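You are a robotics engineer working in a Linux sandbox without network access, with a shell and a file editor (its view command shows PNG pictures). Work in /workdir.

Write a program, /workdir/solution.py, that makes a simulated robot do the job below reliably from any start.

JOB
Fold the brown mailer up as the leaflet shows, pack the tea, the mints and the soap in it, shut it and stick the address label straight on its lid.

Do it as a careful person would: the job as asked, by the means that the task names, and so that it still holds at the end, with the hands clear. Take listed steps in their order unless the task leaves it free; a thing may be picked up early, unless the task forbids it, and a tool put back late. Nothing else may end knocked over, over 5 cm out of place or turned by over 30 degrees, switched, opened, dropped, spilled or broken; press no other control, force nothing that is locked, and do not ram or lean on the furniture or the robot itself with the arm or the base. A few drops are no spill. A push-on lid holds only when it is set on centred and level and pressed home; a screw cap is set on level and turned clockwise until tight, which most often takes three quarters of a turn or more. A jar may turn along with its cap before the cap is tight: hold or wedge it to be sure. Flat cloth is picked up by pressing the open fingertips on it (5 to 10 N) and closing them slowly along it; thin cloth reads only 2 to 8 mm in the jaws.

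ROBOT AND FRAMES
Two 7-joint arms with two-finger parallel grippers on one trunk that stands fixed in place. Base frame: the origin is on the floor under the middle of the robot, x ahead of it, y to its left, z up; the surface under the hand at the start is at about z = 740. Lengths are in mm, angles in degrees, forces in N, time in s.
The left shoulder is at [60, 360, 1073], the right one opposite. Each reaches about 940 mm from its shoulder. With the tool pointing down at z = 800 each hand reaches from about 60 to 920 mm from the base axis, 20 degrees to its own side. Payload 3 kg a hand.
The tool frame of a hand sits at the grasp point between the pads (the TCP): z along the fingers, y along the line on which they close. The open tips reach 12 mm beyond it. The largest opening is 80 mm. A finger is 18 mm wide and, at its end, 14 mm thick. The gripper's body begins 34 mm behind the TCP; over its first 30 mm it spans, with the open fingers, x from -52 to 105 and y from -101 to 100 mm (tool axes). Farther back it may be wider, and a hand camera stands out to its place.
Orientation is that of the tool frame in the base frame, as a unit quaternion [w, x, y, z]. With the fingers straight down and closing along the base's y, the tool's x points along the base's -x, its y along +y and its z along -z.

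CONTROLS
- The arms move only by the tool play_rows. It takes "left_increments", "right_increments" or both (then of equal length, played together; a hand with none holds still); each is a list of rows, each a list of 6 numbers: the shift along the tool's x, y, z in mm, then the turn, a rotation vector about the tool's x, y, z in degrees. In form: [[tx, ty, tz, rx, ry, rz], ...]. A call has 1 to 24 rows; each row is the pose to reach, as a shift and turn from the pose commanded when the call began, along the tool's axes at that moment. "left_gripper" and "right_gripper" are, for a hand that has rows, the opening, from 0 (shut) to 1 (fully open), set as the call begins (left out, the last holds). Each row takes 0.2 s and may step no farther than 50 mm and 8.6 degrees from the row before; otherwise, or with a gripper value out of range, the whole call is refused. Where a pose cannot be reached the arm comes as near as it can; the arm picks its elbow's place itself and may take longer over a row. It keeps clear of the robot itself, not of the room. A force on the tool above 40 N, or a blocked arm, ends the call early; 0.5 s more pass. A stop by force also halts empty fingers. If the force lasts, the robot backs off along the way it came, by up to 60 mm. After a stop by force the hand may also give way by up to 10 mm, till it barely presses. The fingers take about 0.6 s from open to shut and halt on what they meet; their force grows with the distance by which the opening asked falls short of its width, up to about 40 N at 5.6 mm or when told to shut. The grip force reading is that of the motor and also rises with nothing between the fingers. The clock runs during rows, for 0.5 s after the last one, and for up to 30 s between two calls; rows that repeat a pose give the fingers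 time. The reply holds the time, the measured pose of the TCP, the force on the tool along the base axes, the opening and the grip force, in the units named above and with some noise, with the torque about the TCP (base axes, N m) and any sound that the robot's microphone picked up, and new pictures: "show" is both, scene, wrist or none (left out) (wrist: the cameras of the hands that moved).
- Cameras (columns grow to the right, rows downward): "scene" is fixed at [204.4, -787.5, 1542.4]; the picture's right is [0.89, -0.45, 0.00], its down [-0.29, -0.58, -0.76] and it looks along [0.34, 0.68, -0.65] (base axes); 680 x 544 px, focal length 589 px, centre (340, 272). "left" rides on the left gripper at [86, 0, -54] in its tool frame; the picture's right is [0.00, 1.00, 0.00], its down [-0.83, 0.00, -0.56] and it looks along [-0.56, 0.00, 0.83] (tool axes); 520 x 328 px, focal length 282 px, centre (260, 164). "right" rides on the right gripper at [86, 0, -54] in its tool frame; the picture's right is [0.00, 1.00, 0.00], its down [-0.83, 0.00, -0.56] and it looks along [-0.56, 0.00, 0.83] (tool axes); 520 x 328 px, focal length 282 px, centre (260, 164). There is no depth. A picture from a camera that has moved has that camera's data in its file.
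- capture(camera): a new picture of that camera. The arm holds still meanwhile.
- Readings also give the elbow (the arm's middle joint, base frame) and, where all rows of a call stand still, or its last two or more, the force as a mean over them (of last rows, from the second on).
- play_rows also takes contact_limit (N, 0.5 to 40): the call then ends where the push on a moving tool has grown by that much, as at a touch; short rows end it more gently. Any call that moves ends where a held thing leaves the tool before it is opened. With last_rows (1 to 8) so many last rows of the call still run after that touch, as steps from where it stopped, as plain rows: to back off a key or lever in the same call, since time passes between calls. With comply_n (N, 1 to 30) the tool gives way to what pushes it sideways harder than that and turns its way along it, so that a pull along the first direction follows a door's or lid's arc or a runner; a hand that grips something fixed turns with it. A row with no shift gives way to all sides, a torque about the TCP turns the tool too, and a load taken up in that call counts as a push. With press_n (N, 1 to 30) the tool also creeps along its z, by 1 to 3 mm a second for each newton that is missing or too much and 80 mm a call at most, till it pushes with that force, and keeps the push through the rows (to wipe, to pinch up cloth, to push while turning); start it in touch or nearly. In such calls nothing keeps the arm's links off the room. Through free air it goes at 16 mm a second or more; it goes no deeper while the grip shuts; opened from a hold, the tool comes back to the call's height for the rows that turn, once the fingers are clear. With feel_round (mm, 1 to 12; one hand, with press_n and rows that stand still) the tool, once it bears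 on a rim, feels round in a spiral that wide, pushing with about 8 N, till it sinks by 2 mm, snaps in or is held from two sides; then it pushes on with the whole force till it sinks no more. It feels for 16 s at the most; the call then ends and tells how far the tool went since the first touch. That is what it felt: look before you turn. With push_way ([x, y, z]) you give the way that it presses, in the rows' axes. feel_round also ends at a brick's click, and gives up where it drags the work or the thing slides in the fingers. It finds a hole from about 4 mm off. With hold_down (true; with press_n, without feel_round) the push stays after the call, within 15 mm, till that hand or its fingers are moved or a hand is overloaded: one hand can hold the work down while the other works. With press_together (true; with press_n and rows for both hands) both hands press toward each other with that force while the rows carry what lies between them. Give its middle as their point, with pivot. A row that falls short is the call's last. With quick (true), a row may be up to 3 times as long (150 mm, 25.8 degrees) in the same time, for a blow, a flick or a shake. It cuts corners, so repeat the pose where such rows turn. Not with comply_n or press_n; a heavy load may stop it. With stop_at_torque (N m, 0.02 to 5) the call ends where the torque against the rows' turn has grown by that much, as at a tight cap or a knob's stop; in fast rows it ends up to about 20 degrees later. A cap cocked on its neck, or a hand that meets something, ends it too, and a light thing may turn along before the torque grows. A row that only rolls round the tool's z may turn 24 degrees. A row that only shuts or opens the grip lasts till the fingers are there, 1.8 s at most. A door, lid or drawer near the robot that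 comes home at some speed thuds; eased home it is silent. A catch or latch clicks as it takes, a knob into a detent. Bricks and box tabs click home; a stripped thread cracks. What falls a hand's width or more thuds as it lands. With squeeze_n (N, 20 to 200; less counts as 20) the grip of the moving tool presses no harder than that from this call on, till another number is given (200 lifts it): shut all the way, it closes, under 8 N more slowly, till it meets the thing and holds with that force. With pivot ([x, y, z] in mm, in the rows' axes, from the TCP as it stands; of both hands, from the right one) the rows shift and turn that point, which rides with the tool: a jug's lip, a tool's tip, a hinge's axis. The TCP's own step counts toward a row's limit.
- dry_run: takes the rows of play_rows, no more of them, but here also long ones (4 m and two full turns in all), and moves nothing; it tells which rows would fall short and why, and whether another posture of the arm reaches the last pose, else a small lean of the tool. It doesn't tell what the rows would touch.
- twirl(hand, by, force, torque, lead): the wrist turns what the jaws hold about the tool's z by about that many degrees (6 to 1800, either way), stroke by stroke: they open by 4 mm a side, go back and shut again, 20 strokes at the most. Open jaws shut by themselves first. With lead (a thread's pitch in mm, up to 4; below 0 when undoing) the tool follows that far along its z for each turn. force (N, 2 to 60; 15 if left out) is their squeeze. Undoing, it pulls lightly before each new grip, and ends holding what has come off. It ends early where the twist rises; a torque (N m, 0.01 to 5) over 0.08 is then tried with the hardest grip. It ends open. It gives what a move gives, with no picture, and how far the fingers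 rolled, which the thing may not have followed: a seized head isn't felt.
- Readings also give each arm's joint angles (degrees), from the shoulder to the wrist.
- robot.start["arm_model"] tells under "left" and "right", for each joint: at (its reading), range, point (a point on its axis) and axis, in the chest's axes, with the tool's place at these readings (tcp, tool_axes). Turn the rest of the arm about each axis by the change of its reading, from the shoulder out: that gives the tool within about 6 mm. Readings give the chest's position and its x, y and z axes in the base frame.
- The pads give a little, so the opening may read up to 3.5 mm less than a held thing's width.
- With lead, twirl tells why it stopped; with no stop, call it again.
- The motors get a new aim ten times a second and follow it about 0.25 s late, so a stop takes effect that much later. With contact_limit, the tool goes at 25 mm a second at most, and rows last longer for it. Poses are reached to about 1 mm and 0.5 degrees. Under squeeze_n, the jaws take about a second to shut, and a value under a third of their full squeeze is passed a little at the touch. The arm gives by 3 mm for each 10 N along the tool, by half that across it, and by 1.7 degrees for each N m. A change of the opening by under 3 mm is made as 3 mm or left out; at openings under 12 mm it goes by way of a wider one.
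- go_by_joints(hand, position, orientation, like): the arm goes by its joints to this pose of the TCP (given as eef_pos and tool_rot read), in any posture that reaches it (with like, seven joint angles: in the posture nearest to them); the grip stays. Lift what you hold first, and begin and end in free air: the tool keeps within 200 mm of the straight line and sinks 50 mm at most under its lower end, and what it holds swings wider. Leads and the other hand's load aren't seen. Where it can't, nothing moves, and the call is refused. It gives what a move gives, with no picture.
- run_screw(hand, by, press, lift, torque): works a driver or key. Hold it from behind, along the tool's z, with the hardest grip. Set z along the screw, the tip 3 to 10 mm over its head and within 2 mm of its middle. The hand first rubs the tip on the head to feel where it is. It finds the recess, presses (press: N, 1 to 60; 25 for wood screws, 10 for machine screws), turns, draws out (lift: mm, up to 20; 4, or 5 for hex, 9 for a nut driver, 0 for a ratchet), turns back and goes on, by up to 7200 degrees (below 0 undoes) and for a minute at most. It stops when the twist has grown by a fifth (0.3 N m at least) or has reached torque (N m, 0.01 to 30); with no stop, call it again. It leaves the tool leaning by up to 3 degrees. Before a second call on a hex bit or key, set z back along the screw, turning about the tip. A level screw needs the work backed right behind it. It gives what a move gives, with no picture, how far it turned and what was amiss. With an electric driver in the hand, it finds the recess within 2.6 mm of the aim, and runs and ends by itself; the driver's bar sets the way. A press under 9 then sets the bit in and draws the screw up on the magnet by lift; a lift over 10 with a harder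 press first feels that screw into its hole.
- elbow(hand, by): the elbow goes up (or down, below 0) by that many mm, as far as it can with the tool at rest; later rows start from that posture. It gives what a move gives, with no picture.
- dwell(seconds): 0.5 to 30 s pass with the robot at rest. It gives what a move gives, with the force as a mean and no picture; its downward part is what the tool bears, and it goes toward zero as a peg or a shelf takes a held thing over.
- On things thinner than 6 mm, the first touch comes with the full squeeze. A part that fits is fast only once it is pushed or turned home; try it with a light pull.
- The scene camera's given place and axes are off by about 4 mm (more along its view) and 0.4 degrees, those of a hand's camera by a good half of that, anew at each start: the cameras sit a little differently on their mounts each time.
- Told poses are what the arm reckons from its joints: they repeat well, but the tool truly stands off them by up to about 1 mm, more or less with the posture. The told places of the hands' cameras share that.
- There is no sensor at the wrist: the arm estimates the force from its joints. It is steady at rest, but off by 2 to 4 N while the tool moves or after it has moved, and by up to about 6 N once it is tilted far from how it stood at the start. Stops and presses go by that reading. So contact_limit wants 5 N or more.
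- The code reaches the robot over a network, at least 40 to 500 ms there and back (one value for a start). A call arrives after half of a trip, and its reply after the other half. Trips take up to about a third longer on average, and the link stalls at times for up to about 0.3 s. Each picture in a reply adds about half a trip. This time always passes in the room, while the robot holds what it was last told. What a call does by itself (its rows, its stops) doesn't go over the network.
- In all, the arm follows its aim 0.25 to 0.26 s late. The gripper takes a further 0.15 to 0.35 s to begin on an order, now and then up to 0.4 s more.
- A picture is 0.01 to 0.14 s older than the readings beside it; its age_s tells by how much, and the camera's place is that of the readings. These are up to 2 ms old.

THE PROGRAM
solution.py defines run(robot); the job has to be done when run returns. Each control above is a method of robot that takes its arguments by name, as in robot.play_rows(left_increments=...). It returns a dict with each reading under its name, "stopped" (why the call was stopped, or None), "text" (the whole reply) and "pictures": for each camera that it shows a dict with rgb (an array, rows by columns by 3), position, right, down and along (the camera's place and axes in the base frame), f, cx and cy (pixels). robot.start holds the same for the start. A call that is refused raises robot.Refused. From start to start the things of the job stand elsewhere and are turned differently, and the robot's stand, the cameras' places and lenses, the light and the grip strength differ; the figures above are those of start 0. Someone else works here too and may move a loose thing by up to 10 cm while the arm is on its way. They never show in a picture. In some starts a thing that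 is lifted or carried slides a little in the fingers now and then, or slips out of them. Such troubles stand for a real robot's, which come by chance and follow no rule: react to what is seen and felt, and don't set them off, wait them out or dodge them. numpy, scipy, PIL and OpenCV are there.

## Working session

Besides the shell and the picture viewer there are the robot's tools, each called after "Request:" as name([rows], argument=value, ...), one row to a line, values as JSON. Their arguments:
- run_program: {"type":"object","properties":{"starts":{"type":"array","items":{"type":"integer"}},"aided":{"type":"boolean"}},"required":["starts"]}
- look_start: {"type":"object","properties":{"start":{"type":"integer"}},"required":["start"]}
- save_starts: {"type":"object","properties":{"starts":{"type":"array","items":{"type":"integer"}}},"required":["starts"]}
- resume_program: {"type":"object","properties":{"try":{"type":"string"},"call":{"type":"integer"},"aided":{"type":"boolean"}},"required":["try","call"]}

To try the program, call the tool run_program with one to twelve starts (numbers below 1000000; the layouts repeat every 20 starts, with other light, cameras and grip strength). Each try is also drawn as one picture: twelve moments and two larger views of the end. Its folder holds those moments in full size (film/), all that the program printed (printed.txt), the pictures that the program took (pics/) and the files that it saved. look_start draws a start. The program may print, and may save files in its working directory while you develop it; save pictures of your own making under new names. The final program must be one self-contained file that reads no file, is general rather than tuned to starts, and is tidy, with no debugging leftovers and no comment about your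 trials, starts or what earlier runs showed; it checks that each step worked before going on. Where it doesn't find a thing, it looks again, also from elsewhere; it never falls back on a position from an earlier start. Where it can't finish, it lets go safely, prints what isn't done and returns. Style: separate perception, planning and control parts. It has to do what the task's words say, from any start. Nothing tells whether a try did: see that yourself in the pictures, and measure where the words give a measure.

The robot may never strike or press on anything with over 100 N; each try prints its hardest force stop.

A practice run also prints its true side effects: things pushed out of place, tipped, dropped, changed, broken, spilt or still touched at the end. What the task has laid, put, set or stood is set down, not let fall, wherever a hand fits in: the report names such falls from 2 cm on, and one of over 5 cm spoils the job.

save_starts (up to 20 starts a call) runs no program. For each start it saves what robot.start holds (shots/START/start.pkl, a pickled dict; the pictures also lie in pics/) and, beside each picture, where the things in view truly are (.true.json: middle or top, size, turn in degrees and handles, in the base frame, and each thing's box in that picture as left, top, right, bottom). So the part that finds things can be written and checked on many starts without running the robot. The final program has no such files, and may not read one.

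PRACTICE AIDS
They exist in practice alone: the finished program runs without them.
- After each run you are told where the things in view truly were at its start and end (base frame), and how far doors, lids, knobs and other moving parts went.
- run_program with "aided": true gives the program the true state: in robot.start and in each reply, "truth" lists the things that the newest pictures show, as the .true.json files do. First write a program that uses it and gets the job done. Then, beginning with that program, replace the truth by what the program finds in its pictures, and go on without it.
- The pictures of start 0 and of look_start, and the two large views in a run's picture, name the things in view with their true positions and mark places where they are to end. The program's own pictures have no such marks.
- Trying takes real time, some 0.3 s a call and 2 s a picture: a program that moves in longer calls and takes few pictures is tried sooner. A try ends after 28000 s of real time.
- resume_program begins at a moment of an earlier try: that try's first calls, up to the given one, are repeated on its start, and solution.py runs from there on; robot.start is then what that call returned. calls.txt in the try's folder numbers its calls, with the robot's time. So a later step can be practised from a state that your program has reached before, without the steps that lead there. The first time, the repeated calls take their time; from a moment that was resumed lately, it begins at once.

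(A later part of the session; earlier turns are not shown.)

```bash
cd /workdir && cat src/10_geometry.py src/20_things.py src/40_arm.py
```

```text
"""Folds a mailer, packs three things in it, shuts it and sticks the address label on its lid.

The parts of the file, in order: geometry, models of the things, perception, planning (the arms,
the hands' paths, where to work), control, and the job. Lengths are in mm, angles in degrees and
forces in N. A pose is a 4 x 4 matrix; a place is (x, y, yaw) on the table.
"""
import contextlib
import copy
import itertools
import math
from collections import Counter, namedtuple

import cv2
import numpy as np
from scipy import sparse
from scipy.spatial.transform import Rotation

# ======================================================================================
# Geometry
# ======================================================================================

TABLE = 740.0
HANDS = ('left', 'right')
OTHER = {'left': 'right', 'right': 'left'}
SIDES = (-1, 1)


def vec(*values):
    return np.array(values, float)


def cos_sin(angle):
    return math.cos(math.radians(angle)), math.sin(math.radians(angle))


def wrapped(angle, period=360):
    return (angle + period / 2) % period - period / 2


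def rot_x(angle):
    c, s = cos_sin(angle)
    return np.array([[1, 0, 0], [0, c, -s], [0, s, c]])


def rot_y(angle):
    c, s = cos_sin(angle)
    return np.array([[c, 0, s], [0, 1, 0], [-s, 0, c]])


def rot_z(angle):
    c, s = cos_sin(angle)
    return np.array([[c, -s, 0], [s, c, 0], [0, 0, 1]])


def rot_vec(vector):
    return cv2.Rodrigues(np.radians(np.asarray(vector, float)))[0]


def turn_of(axes):
    return Rotation.from_matrix(axes).as_rotvec(degrees=True)


def pose(point=(0, 0, 0), axes=np.eye(3)):
    matrix = np.eye(4)
    matrix[:3, :3], matrix[:3, 3] = axes, point
    return matrix


def turned_about(point, axes):
    return pose(point - axes @ point, axes)


def frame_of(place):
    return pose((place[0], place[1], TABLE), rot_z(place[2]))


def place_of(frame):
    return vec(frame[0, 3], frame[1, 3], math.degrees(math.atan2(frame[1, 0], frame[0, 0])))


def distance_between(place, other):
    """A degree of yaw counts as 2 mm."""
    return math.hypot(*(place[:2] - other[:2]), 2 * wrapped(place[2] - other[2]))


def moved(frame, points):
    """The points in the parent frame; with a stack of frames, once for each."""
    shift = frame[..., None, :3, 3] if frame.ndim > 2 else frame[:3, 3]
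    return np.asarray(points, float) @ frame[..., :3, :3].swapaxes(-1, -2) + shift


def mirrored(hand_pose, side, end=1):
    return np.diag([side, end, 1.0, 1]) @ hand_pose @ np.diag([1, side * end, 1.0, 1])


def raised(hand_pose, by):
    return pose((0, 0, by)) @ hand_pose


def backed(hand_pose, by):
    return hand_pose @ pose((0, 0, -by))


def spaced(start, poses, step, turn):
    """The poses after start, with more put between them so that no step or turn is longer than given."""
    result = []
    for goal in poses:
        shift, swing = goal[:3, 3] - start[:3, 3], turn_of(start[:3, :3].T @ goal[:3, :3])
        count = max(1, math.ceil(np.linalg.norm(shift) / step), math.ceil(np.linalg.norm(swing) / turn))
        result += [pose(start[:3, 3] + shift * i / count, start[:3, :3] @ rot_vec(swing * i / count))
                   for i in range(1, count + 1)]
        start = goal
    return result


def from_table(table, key):
    """The row of a table at the given value of its first column, without that column."""
    columns = np.array(table, float).T
    return [np.interp(key, columns[0], column) for column in columns[1:]]


def box_distance(points, place, size):
    """Distance of points from a box that stands on the table; below 0 inside it."""
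    local = moved(np.linalg.inv(frame_of(place)), points)
    beyond = np.stack([abs(local[..., 0]) - size[0] / 2, abs(local[..., 1]) - size[1] / 2,
                       local[..., 2] - size[2]], -1)
    return np.linalg.norm(np.maximum(beyond, 0), axis=-1) + np.minimum(beyond.max(-1), 0)
# ======================================================================================
# Models of the things
# ======================================================================================

# A flat slab; all but the first of a thing hang on a parent by a hinge (point, direction).
Part = namedtuple('Part', 'outline low high colour parent hinge', defaults=(None, None))

# The mailer's frame: origin under the middle of the base, x along it, y toward the lid.
CARD = 3.0
MID = CARD / 2
HALF_DEPTH = 61.5
WALL_HEIGHT = 65.1
LID_LENGTH = 119.5
SIDE_HINGE = 103.2
EAR_HINGE, EAR_LENGTH = 99.9, 57.6
WING_HINGE, WING_LENGTH = 92.0, 56.0
LID_HINGE = HALF_DEPTH + WALL_HEIGHT
TUCK_HINGE = LID_HINGE + LID_LENGTH
EARS = [('ear', side, end) for end in SIDES for side in SIDES]
FLAPS = EARS + [('wing', side) for side in SIDES]

ITEM_SIZES = {'tea': (72, 46, 21), 'mints': (62, 42, 18), 'soap': (70, 48, 21)}
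FEEDER_SIZE = (120, 118, 75)
LABEL_SIZE = (62, 85)
LABEL_AHEAD = 42.0
LEAFLET_HEIGHT, LEAFLET_SLOPE = 270, 0.34

CELL = 5.0
CELLS = np.stack(np.meshgrid(np.arange(0, 1250, CELL), np.arange(-900, 900, CELL), indexing='ij'), -1)


def rectangle(x0, x1, y0, y1):
    return np.array([(x0, y0), (x1, y0), (x1, y1), (x0, y1)], float)


def centred(size, y=0):
    return rectangle(-size[0] / 2, size[0] / 2, y - size[1] / 2, y + size[1] / 2)


def mailer_parts():
    def panel(outline, parent=None, hinge=None):
        return Part(np.array(outline, float), 0, CARD, 'card', parent, hinge)

    def both_halves(half):
        return half + [(-x, y) for x, y in reversed(half)]

    parts = {
        'base': panel(centred((2 * SIDE_HINGE, 2 * HALF_DEPTH))),
        'front': panel(both_halves([(5, -118), (10, -126.7), (100, -126.7), (100, -HALF_DEPTH)]),
                       'base', ((0, -HALF_DEPTH), (-1, 0))),
        'back': panel(rectangle(-100, 100, HALF_DEPTH, LID_HINGE), 'base', ((0, HALF_DEPTH), (1, 0))),
        'lid': panel(rectangle(-WING_HINGE, WING_HINGE, LID_HINGE, TUCK_HINGE), 'back', ((0, LID_HINGE), (1, 0))),
        'tuck': panel(both_halves([(87.3, TUCK_HINGE), (87.3, 285), (82, 298), (68, 304)]),
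                      'lid', ((0, TUCK_HINGE), (1, 0))),
    }
    ear = [(EAR_HINGE, 65), (154, 65), (157.5, 68.5), (157.5, 109), (133, 123), (EAR_HINGE, 125)]
    lining = [(238.3, 21), (241, 23), (241, 42), (238.3, 44), (238.3, 56.3), (175, 59)]
    wing = [(WING_HINGE, 129.5), (100, 129.5), (112, 135), (125, 146), (137, 161), (148, 179), (148, 220),
            (WING_HINGE, 239)]
    for side in SIDES:
        def flap(outline, parent, hinge_x):
            return panel(np.array(outline) * (side, 1), parent, ((side * hinge_x, 0), (0, -side)))

        parts['ear', side, -1] = flap(np.array(ear) * (1, -1), 'front', EAR_HINGE)
        parts['ear', side, 1] = flap(ear, 'back', EAR_HINGE)
        parts['wall', side] = flap(rectangle(SIDE_HINGE, 168.3, -63, 63), 'base', SIDE_HINGE)
        parts['rim', side] = flap(rectangle(168.3, 175, -59.3, 59.3), ('wall', side), 168.3)
        parts['lining', side] = flap(lining + [(x, -y) for x, y in reversed(lining)], ('rim', side), 175)
        parts['wing', side] = flap(wing, 'lid', WING_HINGE)
    return parts


class Thing:
    """Slabs that stand at a place on the table, with the angles of the hinges between them."""

    def __init__(self, parts, place=None):
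        self.parts, self.place = parts, place
        self.angles = {}
        self.lies_on = next(iter(parts))

    @property
    def frame(self):
        return frame_of(self.place)

    def like(self, place=None, angles=(), lies_on=None):
        other = copy.copy(self)
        other.place = self.place if place is None else np.array(place, float)
        other.angles = {**self.angles, **dict(angles)}
        other.lies_on = lies_on or self.lies_on
        return other

    def local_frames(self):
        frames = {}
        for name, part in self.parts.items():
            frames[name] = np.eye(4) if part.parent is None else frames[part.parent]
            if self.angles.get(name):
                point, direction = part.hinge
                frames[name] = frames[name] @ turned_about(vec(*point, MID), rot_vec(vec(*direction, 0) * self.angles[name]))
        level = np.linalg.inv(frames[self.lies_on])
        return {name: level @ frame for name, frame in frames.items()}

    def frames(self):
        frame = self.frame
        return {name: frame @ local for name, local in self.local_frames().items()}

    def outline_points(self, spacing=20):
        """Points along the edges of all slabs, in the thing's own frame."""
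        frames = self.local_frames()
        return np.vstack([moved(frames[name], lifted(along_outline(part.outline, spacing)[0], part.high))
                          for name, part in self.parts.items()])


class Mailer(Thing):
    def angle(self, hinge):
        return self.angles.get(hinge, 0)

    def stands(self, flap):
        return self.angle(flap) > 78

    def locked(self, side):
        return all(self.angle(hinge) == angle for hinge, angle in side_locked(side).items())

    @property
    def boxed(self):
        return self.lies_on == 'base' and all(map(self.locked, SIDES))

    @property
    def shut(self):
        return self.angle('lid') > 86


def side_locked(side):
    return {('wall', side): 90, ('rim', side): 80, ('lining', side): 99.5}


def lifted(points, height):
    return np.c_[points, np.full(len(points), float(height))]


def along_outline(outline, spacing):
    """Points along a polygon, and its direction at each."""
    points, directions = [], []
    for a, b in zip(outline, np.roll(outline, -1, 0)):
        length = np.linalg.norm(b - a)
        count = max(1, round(length / spacing))
        points += [a + (b - a) * (i + 0.5) / count for i in range(count)]
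        directions += [(b - a) / length] * count
    return np.array(points), np.array(directions)


def new_item(name):
    """Its slab is the coloured part, within the pale rim."""
    return Thing({name: Part(centred(vec(*ITEM_SIZES[name]) - 2), 0, ITEM_SIZES[name][2], name)})


def new_feeder():
    top = FEEDER_SIZE[2]
    return Thing({'feeder': Part(centred(FEEDER_SIZE), 0, top, 'dark'),
                  'label': Part(centred(LABEL_SIZE, -LABEL_AHEAD), top, top, 'white')})


def new_label(height):
    return Thing({'label': Part(centred(LABEL_SIZE), height, height, 'white')})


class Room:
    """The table, and what stands on it beside the mailer. The two masks lie over CELLS."""

    def __init__(self, table, leaflet):
        def distances(mask):
            return cv2.distanceTransform(np.pad(mask, 1).astype(np.uint8), cv2.DIST_L2, 5)[1:-1, 1:-1] * CELL

        self.inland_map = distances(table) - distances(~table)
        self.leaflet_map = distances(~leaflet) - distances(leaflet)
        self.feeder, self.items = None, {}

    @staticmethod
    def read(image, points):
        index = ((points[..., :2] - CELLS[0, 0]) / CELL + 0.5).astype(int).clip(0, np.array(image.shape) - 1)
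        return image[index[..., 0], index[..., 1]]

    def inland(self, points):
        """How far the points are from the table's edge; below 0 beyond it."""
        return self.read(self.inland_map, points)

    def clearance(self, points, feeder=True):
        """Distance of the points from the leaflet, the feeder and the robot's stand."""
        height = points[..., 2] - TABLE
        under_slope = points - height[..., None] * vec(LEAFLET_SLOPE, 0, 0)
        distances = [np.maximum(self.read(self.leaflet_map, under_slope), height - LEAFLET_HEIGHT),
                     np.maximum(np.hypot(points[..., 0] - 60, abs(points[..., 1]) - 360) - 85, height - 420),
                     np.maximum(points[..., 0] - 150, height - 10)]
        if feeder and self.feeder:
            distances.append(box_distance(points, self.feeder.place, FEEDER_SIZE))
            distances.append(box_distance(points, place_of(self.feeder.frame @ pose((0, -LABEL_AHEAD, 0))),
                                          (*LABEL_SIZE, FEEDER_SIZE[2])))
        return np.min(distances, 0)

    def items_near(self, points, radii=0):
        """For each item still on the table, its least distance from each set of points."""
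        return {name: (box_distance(points, item.place, ITEM_SIZES[name]) - radii).min(-1)
                for name, item in self.items.items()}
# ======================================================================================
# Planning: the arms
# ======================================================================================

# The right arm as (length, offset, quarter twists) of its links and tool; the left arm mirrors it.
LINKS = [(0, 333, 0), (0, 0, -1), (0, 316, 1), (82.5, 0, 1), (-82.5, 384, -1), (0, 0, 1), (88, 0, 1), (0, 207, 0)]
JOINT_SIGN = vec(1, 1, 1, -1, 1, -1, 1)
JOINT_ZERO = vec(0, 0, 0, 0, 0, 180, 45)
JOINT_LOW = vec(-120, -70, -130, 30, -164, -33, -209)
JOINT_HIGH = vec(130, 99, 130, 174, 164, 179, 119)
TOOL_TURN = 135
ARM_FOOT = vec(60, -360, 740)
SHOULDER = ARM_FOOT + (0, 0, 333)
MIRROR = np.diag([1.0, -1, 1, 1])
# Balls that cover an arm: link (7 is the tool), centre in the link's frame, radius.
BALLS = np.array(
    [(2, 0, 0, z, 62) for z in (-220, -145, -70)] + [(3, 0, 0, z, 62) for z in (-50, 50)]
    + [(1, 0, 0, z, 80) for z in (-65, 65)]
    + [(4, 0, 0, z, 60) for z in (-290, -215)] + [(4, 0, 82, z, 38) for z in (-160, -115, -70)]
    + [(4, 0, 75, 0, 62), (6, 40, 40, 82, 30)] + [(5, 0, 0, z, 52) for z in (-65, 5)]
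    + [(6, 0, 0, z, 48) for z in (-40, 10, 60)]
    + [(7, 0, y, z, 27) for y in (-80, -40, 0, 40, 80) for z in (-58, -95)]
    + [(7, 90, 0, -63, 19), (7, 55, 0, -82, 12), (7, -36, 0, -63, 24)]
    + [(7, 0, side * y, z, 13) for side in SIDES for y, z in ((12, 1), (44, 1), (56, -22))], float)
RADII = BALLS[:, 4]
UPPER_ARM, ON_LINKS, ON_HAND = BALLS[:, 0] < 4, BALLS[:, 0] < 6, BALLS[:, 0] == 7


def link_frames(joints):
    """Frames (3 x 4) of the right arm's links and tool, for any stack of postures."""
    angles = [*np.moveaxis(np.radians(JOINT_SIGN * joints + JOINT_ZERO), -1, 0)[..., None], math.radians(TOOL_TURN)]
    frames = np.empty((*joints.shape[:-1], 8, 3, 4))
    x, y, z, origin = *np.eye(3), ARM_FOOT
    for i, (length, offset, twist) in enumerate(LINKS):
        if twist:
            y, z = twist * z, -twist * y
        origin = origin + length * x + offset * z
        c, s = np.cos(angles[i]), np.sin(angles[i])
        x, y = c * x + s * y, c * y - s * x
        for column, values in enumerate((x, y, z, origin)):
            frames[..., i, :, column] = values
    return frames


def as_right(hand, poses):
    return poses if hand == 'right' else MIRROR @ poses @ MIRROR


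def tool_pose(hand, joints):
    return as_right(hand, np.vstack([link_frames(joints)[7], (0, 0, 0, 1)]))


def arm_balls(hand, joints):
    frames = link_frames(joints)[..., BALLS[:, 0].astype(int), :, :]
    centres = np.einsum('...bij,bj->...bi', frames, lifted(BALLS[:, 1:4], 1))
    return centres if hand == 'right' else centres * (1, -1, 1)


def ball_gaps(balls_a, balls_b, radii_a=RADII, radii_b=RADII):
    squares = (balls_a ** 2).sum(-1)[..., None] + (balls_b ** 2).sum(-1)[..., None, :]
    return np.sqrt(abs(squares - 2 * balls_a @ balls_b.swapaxes(-1, -2))) - radii_a[:, None] - radii_b


def postures_at(goals, spacing):
    """The right arm's postures at the tool's poses, for a row of angles of its last joint: (pose index, joints)."""
    def dot(a, b):
        return (a * b).sum(-1, keepdims=True)

    def shoulder_from_wrist(elbow):
        return 82.5 - 82.5 * np.cos(elbow) - 316 * np.sin(elbow), 82.5 * np.sin(elbow) - 316 * np.cos(elbow) - 384

    last = np.arange(JOINT_LOW[6] + spacing / 2, JOINT_HIGH[6], spacing) + JOINT_ZERO[6]
    q7, wrist_way, shoulder_way = np.array(list(itertools.product(np.radians(last), SIDES, SIDES))).T[..., None]
    tool_x, tool_y, tool_z, point = np.moveaxis(goals[:, None, :3], -1, 0)
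    turn = q7 + math.radians(TOOL_TURN)
    x6, y6 = np.cos(turn) * tool_x - np.sin(turn) * tool_y, -tool_z
    reach = SHOULDER - point + 207 * tool_z + 88 * x6
    elbows = np.radians(np.linspace(-178, -28, 300))
    q4 = np.interp(np.sqrt(dot(reach, reach)), np.hypot(*shoulder_from_wrist(elbows)), elbows, np.nan, np.nan)
    across, along = shoulder_from_wrist(q4)
    share = along / np.hypot(dot(reach, x6), dot(reach, y6))
    q6 = np.arctan2(dot(reach, x6), dot(reach, y6)) + wrist_way * np.arccos(np.where(abs(share) <= 1, share, np.nan))
    x5, y4 = np.cos(q6) * x6 - np.sin(q6) * y6, np.sin(q6) * x6 + np.cos(q6) * y6
    x4 = (reach - along * y4) / across
    q5 = np.arctan2(-dot(x5, np.cross(x4, y4)), dot(x5, x4))
    x3, z3 = np.cos(q4) * x4 - np.sin(q4) * y4, np.sin(q4) * x4 + np.cos(q4) * y4
    q1 = np.arctan2(shoulder_way * z3[..., 1:2], shoulder_way * z3[..., :1])
    q2 = shoulder_way * np.arccos(z3[..., 2:].clip(-1, 1))
    q3 = np.arctan2(shoulder_way * np.cross(z3, x3)[..., 2:], -shoulder_way * x3[..., 2:])
    angles = np.degrees(np.concatenate(np.broadcast_arrays(q1, q2, q3, q4, q5, q6, q7), -1))
    joints = JOINT_LOW + (JOINT_SIGN * (angles - JOINT_ZERO) - JOINT_LOW) % 360
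    valid = (joints < JOINT_HIGH).all(-1)
    return np.nonzero(valid)[0], joints[valid]


def followed(joints, goals):
    """The postures that the right arm takes for nearby poses: it moves its joints as little as it can."""
    for _ in range(2):
        frames = link_frames(joints)
        tool, axes = frames[:, 7], frames[:, :7, :, 2] * JOINT_SIGN[:, None]
        miss = np.c_[(goals[:, :3, 3] - tool[..., 3]) / 1000, np.cross(tool[..., :3], goals[:, :3, :3], axis=1).sum(2) / 2]
        effect = np.concatenate([np.cross(axes, tool[:, None, :, 3] - frames[:, :7, :, 3]) / 1000, axes], 2)
        change = effect @ np.linalg.solve(effect.swapaxes(1, 2) @ effect + 1e-6 * np.eye(6), miss[..., None])
        joints = joints + np.degrees(change[..., 0])
    return joints


def joint_tracks(hand, paths, spacing):
    """The ways in which an arm can follow each of the paths: (path index, joints along it, degrees to spare)."""
    paths = as_right(hand, paths)
    index, joints = postures_at(paths[:, 0], spacing)
    tracks = np.repeat(joints[:, None], paths.shape[1], 1)
    spare, alive = np.full(len(index), 25.0), np.arange(len(index))
    for k in range(paths.shape[1]):
        before = tracks[alive, max(k - 1, 0)]
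        tracks[alive, k] = joints = followed(before, paths[index[alive], k])
        margins = np.minimum(joints - JOINT_LOW, JOINT_HIGH - joints)
        # Postures are less certain where the upper arm stands upright, and where the elbow is nearly straight.
        margins[:, (0, 2)] *= (abs(joints[:, 1:2]) / 30).clip(0.4, 1)
        stretch = 0.75 * (joints[:, 3] - JOINT_LOW[3])
        spare[alive] = np.c_[margins, stretch, 40 - 1.2 * abs(joints - before), spare[alive]].min(1)
        alive = alive[spare[alive] > 1]
    return index[alive], tracks[alive], spare[alive]
```

```bash
cd /workdir && cat src/50_moves.py src/60_placement.py
```

```text
# ======================================================================================
# Planning: the hands' paths
#
# They are given in the frame of the thing that is worked on, for the mailer's side at +x and
# its end at +y; a Leg mirrors them to the others.
# ======================================================================================

TIP, FINGER_HALF, FINGER_THICK = 12.2, 8.8, 14.2
DOWN = np.diag([-1.0, 1, -1])
MAILER = Mailer(mailer_parts())
SQUARE = 88.0
EAR_SPOT = vec(EAR_HINGE + 46, -HALF_DEPTH - 43, MID)
EAR_PAD = vec(0, 0, 3.6)
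SIDE_LEAN, SIDE_OPENING = 66, 45
STRADDLE = 56
LID_TOP = 66.5
LABEL_PLACE = pose((19, 0, 0))
LABEL_LEAN, PICK_LEANS = 55, (27, 35, 45, 55)
# Where the things go in the box: x, the hand's roll, the height of its fingertips.
SLOTS = {'tea': (-49, -12, 17), 'mints': (52, 12, 14), 'soap': (2.5, 0, 26)}
ITEM_LEAN, ITEM_DEPTH, ITEM_HOVER = 12, 13, 110


def facing(direction, lean=0):
    """Fingers down with the camera toward the direction; a lean swings the fingertips that way."""
    return rot_z(direction + 180) @ rot_y(lean) @ DOWN


def hand_at(point, axes, spot=(0, 0, TIP)):
    """The pose that brings a spot of the hand to the point."""
    return pose(point - axes @ spot, axes)


def pressing(point, direction, lean):
    """The lowest edge of the leaning fingertips on the point."""
    return hand_at(point, facing(direction, lean), (-math.copysign(FINGER_HALF, lean), 0, TIP))


def from_above(hand_pose, height):
    return [raised(hand_pose, height), hand_pose]


def on_its_back(back, front):
    return MAILER.like(angles={**dict.fromkeys(EARS, 90), 'back': back, 'front': front}, lies_on='back').local_frames()


# ---- Ears and wings: the outer pad of the open hand takes the flap over to lie flat, and it springs back to upright.

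def at_flap(hinge, y, angle, radius, roll, lift=0):
    c, s = cos_sin(angle)
    point = (hinge + radius * c + MID * s, y, radius * s + MID - MID * c + lift)
    return hand_at(point, rot_y(roll) @ facing(90), (0, 40, TIP))


def at_ear(angle, beyond, roll=2.5, lift=0):
    return at_flap(EAR_HINGE, 92, angle, EAR_LENGTH + beyond, roll, lift)


def at_wing(angle, beyond, roll, lift=0):
    return at_flap(WING_HINGE, 195, angle, WING_LENGTH + beyond, roll, lift)


def ear_lift(beyond, lift):
    """The pad, pressed against the flat ear's edge, takes it up by friction."""
    return [at_ear(angle, beyond, np.interp(angle, (10, 45), (2.5, 30)), lift)
            for angle in (0, 1, 2, 4, 6, 8, *range(10, 56, 3))]


def flap_over(at, last_roll, last_lift):
    """The finger goes under a flap that stands a little up, takes it over, and lets it come back."""
    over = [at(angle, *from_table([(8, -5, 25, 0), (30, -8, 35, 0), (50, -10, 35, 0), (110, -10, last_roll, 0),
                                   (150, -10 + last_lift, last_roll, 0),
                                   (176, -10 + 1.7 * last_lift, last_roll, last_lift)], angle))
            for angle in (11, 16, 22, *range(30, 159, 8), 164, 168, 170, 172, 173.5, 175)]
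    return [at(7.5, 1, 25), at(7.5, -4, 25)] + over + [at(angle, -10, last_roll) for angle in range(164, 69, -12)]


BASE_HOLD = pressing((-52, -3, CARD), -90, -25)
EAR_START = at_ear(0, 6)
EAR_RELEASE = [at_ear(55, 9, 30), at_ear(40, 9, 30), at_ear(25, 9, 28), at_ear(8, 9, 25)]
EAR_OVER = flap_over(at_ear, 3, 0)
WING_START = at_wing(7.5, 12, 25)
WING_LIFT = [at_wing(7.5, -4, 25)] + [at_wing(angle, *from_table([(8, -5, 30, 8), (25, -7, 30, 26), (45, -10, 30, 26)], angle))
                                      for angle in range(8, 61, 6)]
WING_RELEASE = [at_wing(56, 14, 30, 26), at_wing(35, 14, 30, 20), at_wing(8, 14, 25)]
WING_OVER = flap_over(at_wing, 18, 3)
RIDGE_HOLD = pressing((-40, HALF_DEPTH + 12, 126.3), -90, -20)
RIDGE_TILT = [turned_about(vec(0, 60, 0), rot_x(angle)) @ RIDGE_HOLD for angle in range(10)]


# ---- Front and back wall: a hand on a front ear swings the base up till the mailer lies on its back.

def ear_pinch(back, front, lean, spot=EAR_SPOT):
    return hand_at(moved(on_its_back(back, front)['ear', 1, -1], spot), facing(-90, lean), EAR_PAD)


def swing(folds, least=(0, 0)):
    """The pinching hand by the sum of the two walls' angles, with walls that already stand at the least angles."""
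    table = [(0, 0, 0, 24), (25, 25, 0, 22), (50, 50, 0, 4), (80, 75, 5, -9), (96, 80, 16, -12), (140, 85, 55, 30),
             (2 * SQUARE, SQUARE, SQUARE, 65)]
    walls = [np.maximum(from_table(table, fold)[:2], least) for fold in folds]
    return [ear_pinch(back, front, from_table(table, back + front)[2]) for back, front in walls]


def swing_held(least):
    return swing([0, *range(1, 16, 2), *range(18, 51, 4), *range(54, 97, 3)], least)


def swing_free(least):
    return [raised(hand_pose, -4) for hand_pose in swing(range(100, 177, 4), least)]


def swing_leave(pinch):
    return [backed(pinch, 60), pose((70, 60, 110)) @ pinch]


BACK_HOLD = pressing((-30, 105, CARD), -90, 46)
BACK_LEAVE = [pose(shift) @ BACK_HOLD for shift in ((0, 10, 15), (0, 50, 50), (-60, 80, 100))]
ROOF_HOLD = hand_at(moved(on_its_back(SQUARE, SQUARE)['front'], (-25, -HALF_DEPTH - 26.5, 0)),
                    rot_x(180 - 2 * SQUARE) @ facing(180, -20), (FINGER_HALF, 0, TIP))


# ---- Side walls: the inner finger swings the wall round and rolls its lining in; then the jaws squeeze both.

def at_side(out, along, height, lean):
    return hand_at((SIDE_HINGE + out, HALF_DEPTH + along, height), facing(-90, lean),
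                   (0, (SIDE_OPENING + FINGER_THICK) / 2, TIP))


def side_fold():
    def swinging(angle, height=96, lean=0):
        c, s = cos_sin(angle)
        off = MID + FINGER_HALF * c + FINGER_THICK / 2 * s
        return at_side(116 * c + off * s, 116 * s - off * c - height * cos_sin(SQUARE)[0], height, lean)

    def rolling(angle):
        c, s = cos_sin(angle)
        radius, off = 52 - angle / 18, MID + FINGER_THICK / 2 * c + 3.7 * s
        return at_side(off * c - (radius + 2) * s, 63 + (5 + off) * s + radius * c, 62, SIDE_LEAN)

    upright = ((84, 96, 10), (86, 96, 30), (88, 96, 50), (89, 90, SIDE_LEAN), (90, 62, SIDE_LEAN))
    return ([swinging(angle) for angle in range(0, 81, 8)] + [swinging(*row) for row in upright]
            + [rolling(angle) for angle in range(0, 91, 9)]
            + [at_side(3 - SIDE_OPENING - FINGER_THICK / 2, along, 62, SIDE_LEAN) for along in (66, 60, 54, 48, 42, 39)])


def over_side(opening, twist=0, along=39, height=62):
    """The jaws on both sides of a side wall, the outer pad on it."""
    out = MID + 17 * max(0, cos_sin(twist)[1])
    return hand_at((SIDE_HINGE + out, HALF_DEPTH + along, height), rot_z(twist) @ facing(-90, SIDE_LEAN),
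                   (0, -opening / 2, TIP))


def flat_width(twist):
    """What the twisted jaws read once the lining lies flat."""
    return 9.3 + 0.33 * max(abs(twist) - 4, 0)


def twisted(twist):
    return over_side(flat_width(twist) + 1, twist)


SIDE_START = at_side(116, -26, 96, 0)
SIDE_FOLD = side_fold()
SIDE_SQUEEZE = [(33, over_side(34)), (23, over_side(24, 4))]
TWISTS = (-12, 20)
SIDE_LEAVE = [over_side(24), backed(over_side(24), 45), raised(backed(over_side(24), 55), 70)]
WALL_PINCH = over_side(9.7, along=48, height=95)
BACK_CREASE = vec(0, HALF_DEPTH, MID)
UPRIGHT_SHIFT = 110
UPRIGHTING = [raised(WALL_PINCH, 15)] + [
    pose((0, UPRIGHT_SHIFT * angle / 90, lift)) @ turned_about(BACK_CREASE, rot_x(angle)) @ WALL_PINCH
    for angle, lift in [(angle, 25) for angle in range(10, 91, 10)] + [(90, 6)]]
UPRIGHT_PINCH = turned_about(BACK_CREASE, rot_x(90)) @ WALL_PINCH


# ---- Sliding the mailer: (hand's pose, opening) for the ways to hold it; with no opening the hand presses on it.

def holds(mailer):
    frames = mailer.local_frames()
    locked = [side for side in SIDES if mailer.locked(side)]
    if mailer.shut:
        return [(pressing((0, 0, LID_TOP), direction, -25), None) for direction in (0, 90, 180, 270)]
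    if locked and mailer.lies_on == 'base':
        return [(hand_at((side * 100, -38, 50), facing(-90, -20)), 36) for side in locked]
    if locked:
        return [(hand_at((side * 96, 95, 105), facing(direction)), 80) for side in locked for direction in (0, 180)]
    pinches = [(hand_at(moved(frames[ear], EAR_SPOT * (ear[1], -ear[2], 1)), facing(direction), EAR_PAD), 50)
               for ear in EARS if mailer.stands(ear) and frames[ear][1, 1] > 0.98 for direction in (90, -90)]
    return pinches or [(pressing((0, 90, CARD), direction, -25), None) for direction in (0, 90, 180, 270)]


# ---- Packing.

def item_grasp(name):
    return hand_at((0, 0, ITEM_SIZES[name][2] - ITEM_DEPTH), facing(180, -ITEM_LEAN))


def item_way_in(name):
    x, roll, height = SLOTS[name]
    release = hand_at((x, -8, height), rot_y(-roll) @ facing(-90, -ITEM_LEAN))
    return [pose((0, -50, 170)) @ release, backed(release, 70), backed(release, 10), release]


# ---- Shutting: a pinch on the tuck bends it and the lid; then the open hand straddles both and leads the tuck in.

def on_tuck(lid, tuck, radius, off=0):
    """A point of the tuck, with the lid bent forward from upright and the tuck from the lid."""
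    (c, s), (c2, s2) = cos_sin(lid), cos_sin(lid + tuck)
    return vec(0, HALF_DEPTH - LID_LENGTH * s - radius * s2 + off * c2, MID + WALL_HEIGHT + LID_LENGTH * c + radius * c2 + off * s2)


def on_lid(lid, radius, off):
    c, s = cos_sin(lid)
    return vec(0, HALF_DEPTH - radius * s + off * c, MID + WALL_HEIGHT + radius * c + off * s)


def tuck_pinch(lid, tuck, sink):
    return pose(on_tuck(lid, tuck, 50) - (0, 0, sink), rot_x(lid + tuck) @ facing(0))


def straddling(lid, tuck):
    """The front pad on the tuck, the rear finger just over the lid."""
    point = on_tuck(lid, tuck, 41, MID)
    under = 4 - (point - on_lid(lid, 0, 0)) @ vec(0, *cos_sin(lid))
    tilt = max(lid - 90 + math.degrees(math.asin(min(under / STRADDLE, 1))), 0)
    return hand_at(point, rot_x(tilt) @ facing(0), (0, STRADDLE / 2, TIP))


def lid_press(lid, radius, tilt, sink):
    return hand_at(on_lid(lid, radius, MID - sink), rot_x(tilt) @ facing(0), (0, -STRADDLE / 2, TIP))


BACKSTOP = hand_at((0, 63, 60), facing(-90, 72), (FINGER_HALF, 0, TIP))
BACKSTOP_WAY = [pose((0, 40, 120)) @ BACKSTOP, pose((0, 15, 0)) @ BACKSTOP, BACKSTOP]
TUCK_BEND = ([tuck_pinch(min(6, tuck / 5), tuck, min(3, tuck / 3)) for tuck in range(0, 93, 4)]
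             + [tuck_pinch(lid, np.interp(lid, (6, 16, 50), (88, 72, 38)), 3) for lid in range(6, 51, 2)]
             + [tuck_pinch(lid, *from_table([(22, 46, 0), (46, 42, 3)], lid)) for lid in range(46, 21, -4)])
TUCK_IN = [straddling(*row) for row in ((22, 43), (26, 55), (31, 67), (37, 79), (43, 90), (50, 100), (56, 108),
                                        (60, 112), (63, 112), (66, 111))]
LID_DOWN = [lid_press(*row) for row in ((67, 70, 26, 2), (69, 73, 16, 3), (71, 76, 0, 4), (75, 78, -5, 5),
                                        (80, 79, -5, 5), (85, 80, -5, 5), (90, 80, -5, 5))]


# ---- The label: it hangs from its near end, is laid far end first, and is pressed on along its length.

def label_hold(x, y, height, lean=LABEL_LEAN):
    return hand_at((x, y, height), rot_x(lean) @ facing(180))


def label_pick(lean):
    """In the feeder's frame, as the next."""
    return [label_hold(0, y - LABEL_AHEAD, height, lean) for y, height in ((-35, 150), (-54, 110), (-54, 80), (-29, 80))]


def label_peel(lean):
    return [label_hold(0, y - LABEL_AHEAD, height, lean) for y, height in ((-26, 90), (-20, 105), (-10, 125), (-10, 200))]


def label_laying():
    """From the spot under the middle of the label's place, as the rest."""
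    return [label_hold(0, -14, 220), label_hold(0, -14, 125)] + [
        label_hold(0, LABEL_SIZE[1] / 2 - math.sqrt((73.2 + over / 30) ** 2 - over ** 2), LID_TOP + over)
        for over in (49, 44, 38, 32, 26, 20)]


def label_press(y):
    return pressing((0, y, LID_TOP), 90, -20)


LABEL_PRESS_WAY = [pose((0, 40, 140)) @ label_press(20), label_press(20)]
# ======================================================================================
# Planning: which arm does what, in which posture, and where the mailer has to be for it
# ======================================================================================

AS_IS, FLIP = np.eye(4), pose(axes=rot_z(180))
EITHER = (AS_IS, FLIP)
PARKED = vec(-3, -23, 0, 134, 0, 69, -93)
# A merit is the least of a plan's margins, in degrees for joints and in steps of 2 mm for distances.
GOOD, BEARABLE = 9, 3


class Leg:
    """A hand's path, mirrored to a side and an end; the hand may be turned in itself by any of the turns.

    The other hand rests at the end of the leg before, or leaves from there, during all of this one or the given
    share of it. A grip is the pose in the mailer's frame at which the hand carries it along.
    """

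    def __init__(self, path, side=1, end=1, turns=(AS_IS,), leave=(), shared=1.0, grip=None, at_feeder=False, origin=AS_IS):
        few = path[:1]
        for hand_pose in path[1:]:
            if len(spaced(few[-1], [hand_pose], 25, 7)) > 1 or hand_pose is path[-1]:
                few.append(hand_pose)
        work = few[:1] + spaced(few[0], few[1:], 50, 14)
        samples = np.unique(np.linspace(0, len(work) - 1, len(work) // 3 + 2).round().astype(int))
        self.path = np.array(work + spaced(work[-1], leave, 80, 14))
        self.checked = np.r_[samples, len(work):len(self.path)]
        self.rest, self.shared, self.at_feeder = len(samples) - 1, math.ceil(shared * len(samples)), at_feeder
        self.before = origin @ np.diag([side, end, 1.0, 1])
        self.carried = np.eye(4)[None] if grip is None else self.before @ self.path[self.checked] @ np.linalg.inv(grip)
        self.afters = [turn @ np.diag([1, side * end, 1.0, 1]) for turn in turns]


# A leg as planned: the hand, its first posture, and what stands before and after each of the leg's poses.
Post = namedtuple('Post', 'hand joints before after')
# Legs that the hands take in turn to work on a subject; spots of the mailer that have to lie on the table;
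# who may begin; points that the mailer passes on the way.
Act = namedtuple('Act', 'subject legs spots hands sweep', defaults=((), HANDS, np.zeros((0, 3))))
Option = namedtuple('Option', 'merit posts balls')
Plan = namedtuple('Plan', 'merit act posts')


def hand_balls(poses):
    return moved(poses, BALLS[ON_HAND, 1:4])


def arm_clearance(balls, room, feeder=True):
    """How clear an arm is of the room, the table and itself."""
    rest = balls[..., ~UPPER_ARM & ~ON_HAND, :], RADII[~UPPER_ARM & ~ON_HAND]
    own = ball_gaps(balls[..., UPPER_ARM, :][..., :2, :], balls[..., ON_HAND, :], RADII[:2], RADII[ON_HAND])
    return np.min([(room.clearance(rest[0]) - rest[1]).min(-1), (rest[0][..., 2] - rest[1]).min(-1) - TABLE - 8,
                   (room.clearance(balls[..., ON_HAND, :], feeder) - RADII[ON_HAND]).min(-1), own.min((-1, -2))], 0)


def leg_options(leg, hand, frames, room, standing, spacing):
    """The ways to take a leg, best first, for each of the frames (a dict) that has any."""
    cases = [(key, after) for key in frames for after in leg.afters]
    paths = np.array([frames[key] @ leg.before @ leg.path @ after for key, after in cases])
    clear = (room.clearance(hand_balls(paths[:, leg.checked]), not leg.at_feeder) - RADII[ON_HAND]).min((1, 2))
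    free = np.nonzero(clear > 2 * BEARABLE)[0]
    index, tracks, spare = joint_tracks(hand, paths[free], spacing)
    index, balls = free[index], arm_balls(hand, tracks[:, leg.checked])
    merits = np.minimum(spare, arm_clearance(balls, room, not leg.at_feeder).min(1) / 2)
    strain = abs(tracks[:, 0] - PARKED)[:, :6].max(1) / 60
    options = {}
    for i in np.argsort(strain - merits):
        key, after = cases[index[i]]
        if merits[i] > BEARABLE and len(options.get(key, ())) < 40:
            gaps = ball_gaps(balls[i][:, ON_LINKS], moved(frames[key] @ leg.carried, standing), RADII[ON_LINKS], 0)
            merit = min(merits[i], gaps.min(initial=99) / 2)
            post = Post(hand, tracks[i, 0], leg.before, after)
            options.setdefault(key, []).append(Option(merit - strain[i] / 4, [post], balls[i]))
    return options


def chained(earlier, later, leg):
    """Each later option after the earlier one that suits it best. The hands themselves miss each other by their paths."""
    result = []
    for option in later:
        best = Option(BEARABLE, None, None)
        for before in earlier:
            if min(before.merit, option.merit) > best.merit:
                gaps = ball_gaps(option.balls[:leg.shared], before.balls[:, None])[..., ~np.outer(ON_HAND, ON_HAND)]
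                merit = min(before.merit, option.merit, gaps.min() / 2)
                if merit > best.merit:
                    best = Option(merit, before.posts + option.posts, option.balls[leg.rest:])
        result += [best] if best.posts else []
    return sorted(result, key=lambda option: -option.merit)


def best_plans(acts, shape, frames, room, spacing=20):
    """The best plan for each of the frames at which one of the acts can be done on a mailer of that shape."""
    outline = shape.outline_points(45) if shape else np.zeros((0, 3))
    plans = {}
    for act in acts:
        for first in act.hands:
            hands = [first, OTHER[first]] * len(act.legs)
            left = {key: frame for key, frame in frames.items() if plans.get(key, (0,))[0] < 2 * GOOD
                    and all(room.inland(moved(frame, (*spot, 0))) > 8 for spot in act.spots)}
            options = []
            for leg, hand in reversed(list(zip(act.legs, hands))):
                options.insert(0, leg_options(leg, hand, left, room, outline[outline[:, 2] > 30], spacing) if left else {})
                left = {key: left[key] for key in options[0]}
            for key in left:
                chain = [Option(99, [], arm_balls(OTHER[first], PARKED[None]))]
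                for i, leg in enumerate(act.legs):
                    chain = chained(chain, options[i][key], leg)
                if chain and chain[0].merit > plans.get(key, (0,))[0]:
                    plans[key] = Plan(chain[0].merit, act, chain[0].posts)
    return plans


def best_plan(acts, shape, frame, room):
    return best_plans(acts, shape, {0: frame}, room, 6).get(0)


def points_passed(plan, frame):
    """Centres and radii of balls that cover what the hands and the mailer pass through."""
    balls = [hand_balls(frame @ post.before @ leg.path @ post.after) for leg, post in zip(plan.act.legs, plan.posts)]
    return (np.vstack([np.vstack(balls).reshape(-1, 3), moved(frame, plan.act.sweep)]),
            np.r_[np.tile(RADII[ON_HAND], sum(map(len, balls))), np.zeros(len(plan.act.sweep))])


def free_places(name, taken, mailer, room):
    """Places for an item clear of the points taken and of the other things, the most out of the way first."""
    place = room.items[name].place
    spots = lifted(CELLS[::6, ::6].reshape(-1, 2), TABLE + CARD)
    outline = lifted(moved(mailer.frame, mailer.outline_points())[:, :2], TABLE)
    spare = np.min([room.inland(spots) - 50, room.clearance(spots) - 65,
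                    *[ball_gaps(spots, points, np.zeros(len(spots)), gap).min(1) for points, gap in ((taken, 72), (outline, 110))],
                    *[box_distance(spots, item.place, ITEM_SIZES[other]) - 65
                      for other, item in room.items.items() if other != name]], 0)
    worth = abs(spots[:, 1]) + 3 * np.minimum(spare, 25) - 0.4 * np.linalg.norm(spots[:, :2] - place[:2], axis=1)
    return [vec(*spots[i, :2], place[2]) for i in np.argsort(-worth) if spare[i] > 0]


def way_between(hand, start, goal, other_joints, room, mailer_points, hanging=0):
    """Postures in a row from start to goal that keep the arm and what hangs from it clear, or None."""
    other = arm_balls(OTHER[hand], other_joints)
    shares = np.linspace(0, 1, 13)[:, None]
    middle = (start + goal) / 2
    vias = np.r_[[middle, PARKED], middle + np.random.default_rng(0).normal((0, -15, 0, 0, 0, 0, 0), 22, (250, 7))]
    vias = vias.clip(JOINT_LOW + 5, JOINT_HIGH - 5)
    best = (-15, None)
    for via in sorted(vias, key=lambda via: np.linalg.norm(via - middle)):
        track = np.r_[start + shares * (via - start), via + shares[1:] * (goal - via)]
        balls = arm_balls(hand, track)
        load = link_frames(track)[:, 7, None, :, 3] * (1, 1 if hand == 'right' else -1, 1)
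        balls, radii = np.concatenate([balls, load], 1), np.r_[RADII, hanging]
        clear = np.min([arm_clearance(balls[:, :-1], room), room.clearance(load[:, 0]) - hanging,
                        ball_gaps(balls, other, radii).min((1, 2)), (balls[..., 2] - radii).min(1) - TABLE - 25,
                        ball_gaps(balls, mailer_points, radii, 0).min((1, 2), initial=99)], 0)
        rising = 4 * np.arange(len(track))
        wanted = np.minimum(np.minimum(clear[0] + rising, clear[-1] + rising[::-1]) - 4, 35)
        best = max(best, ((clear - wanted).min(), [goal] if np.allclose(via, middle) else [via, goal]), key=lambda way: way[0])
        if best[0] >= 0:
            break
    return best[1]


class Floor:
    """The places to which the mailer, shaped as it is, can be slid, and the routes there."""

    AXES = np.arange(220, 781, 20.0), np.arange(-320, 401, 20.0), np.arange(-180, 180, 5.0)

    def __init__(self, mailer, room):
        self.start = mailer.place
        self.places = np.stack(np.meshgrid(*self.AXES, indexing='ij'), -1).reshape(-1, 3)
        outline = mailer.outline_points(40)
        free = room.clearance(lifted(CELLS.reshape(-1, 2), TABLE + CARD)).reshape(CELLS.shape[:2])
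        shifts = lifted(self.places[::len(self.AXES[2]), :2], 0)[:, None]
        self.margins = np.stack([np.minimum(room.read(free, points).min(1), room.inland(points.mean(1)) / 2 - 20)
                                 for yaw in self.AXES[2] for points in [shifts + outline @ rot_z(yaw).T]], 1).ravel()
        toll = 1 + (np.maximum(25 - self.margins, 0) / 6) ** 2 + 200 * (self.margins < 0)
        nodes = np.arange(len(self.places)).reshape([len(axis) for axis in self.AXES])
        padded = np.pad(np.pad(nodes, ((1, 1), (1, 1), (0, 0)), 'edge'), ((0, 0), (0, 0), (1, 1)), 'wrap')
        steps = np.array(list(itertools.product((-1, 0, 1), repeat=3)))
        neighbours = np.lib.stride_tricks.sliding_window_view(padded, (3, 3, 3)).reshape(-1, len(steps))
        weights = toll[neighbours] * np.linalg.norm(steps * (20, 20, 14), axis=1)
        graph = sparse.csr_matrix((weights.ravel(), neighbours.ravel(), np.arange(0, weights.size + 1, len(steps))))
        self.costs, self.came_from = sparse.csgraph.dijkstra(graph, indices=self.nearest(self.start), return_predecessors=True)

    def nearest(self, place):
        return int(np.linalg.norm(np.c_[self.places[:, :2] - place[:2], wrapped(self.places[:, 2] - place[2])], axis=1).argmin())

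    def route(self, goal):
        nodes = [self.nearest(goal)]
        while self.came_from[nodes[-1]] >= 0:
            nodes.append(self.came_from[nodes[-1]])
        places = np.vstack([self.start, self.places[nodes[-2:0:-1]], goal])
        places[:, 2] = np.unwrap(places[:, 2], period=360)
        places[1:-1] = (places[:-2] + places[1:-1] + places[2:]) / 3
        return list(places)

    def best_for(self, stages, needed, room):
        """The place that suits so many of the stages (acts, shape) as are needed, and as many later ones as it can."""
        usable = (self.margins > 12) & (self.costs < 4000) & (self.places[:, 2] % 10 == 0)
        usable &= (self.places[:, 0] + self.places[:, 1]) % 40 == 0
        nodes = sorted(np.nonzero(usable)[0], key=lambda node: self.costs[node])
        scores = {}
        for batch in np.split(nodes, [500, 1500, 3500]):
            merits = dict.fromkeys(batch, math.inf)
            for acts, shape in stages[:needed]:
                plans = best_plans(acts, shape, {node: frame_of(self.places[node]) for node in merits}, room)
                merits = {node: min(merits[node], plan.merit) for node, plan in plans.items()}
            scores.update({node: self.costs[node] + 150 * max(14 - merit, 0) for node, merit in merits.items()})
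            if sum(merit > GOOD for merit in merits.values()) > 20:
                break
        if not scores:
            return self.best_for(stages, needed - 1, room) if needed > 1 else None
        frames = {node: frame_of(self.places[node]) for node in sorted(scores, key=scores.get)[:300]}
        for acts, shape in stages[needed:]:
            plans = best_plans(acts, shape, frames, room)
            for node in frames:
                scores[node] += 50 * max(12 - plans[node].merit, 0) if node in plans else 600
        return self.places[min(frames, key=scores.get)]
```

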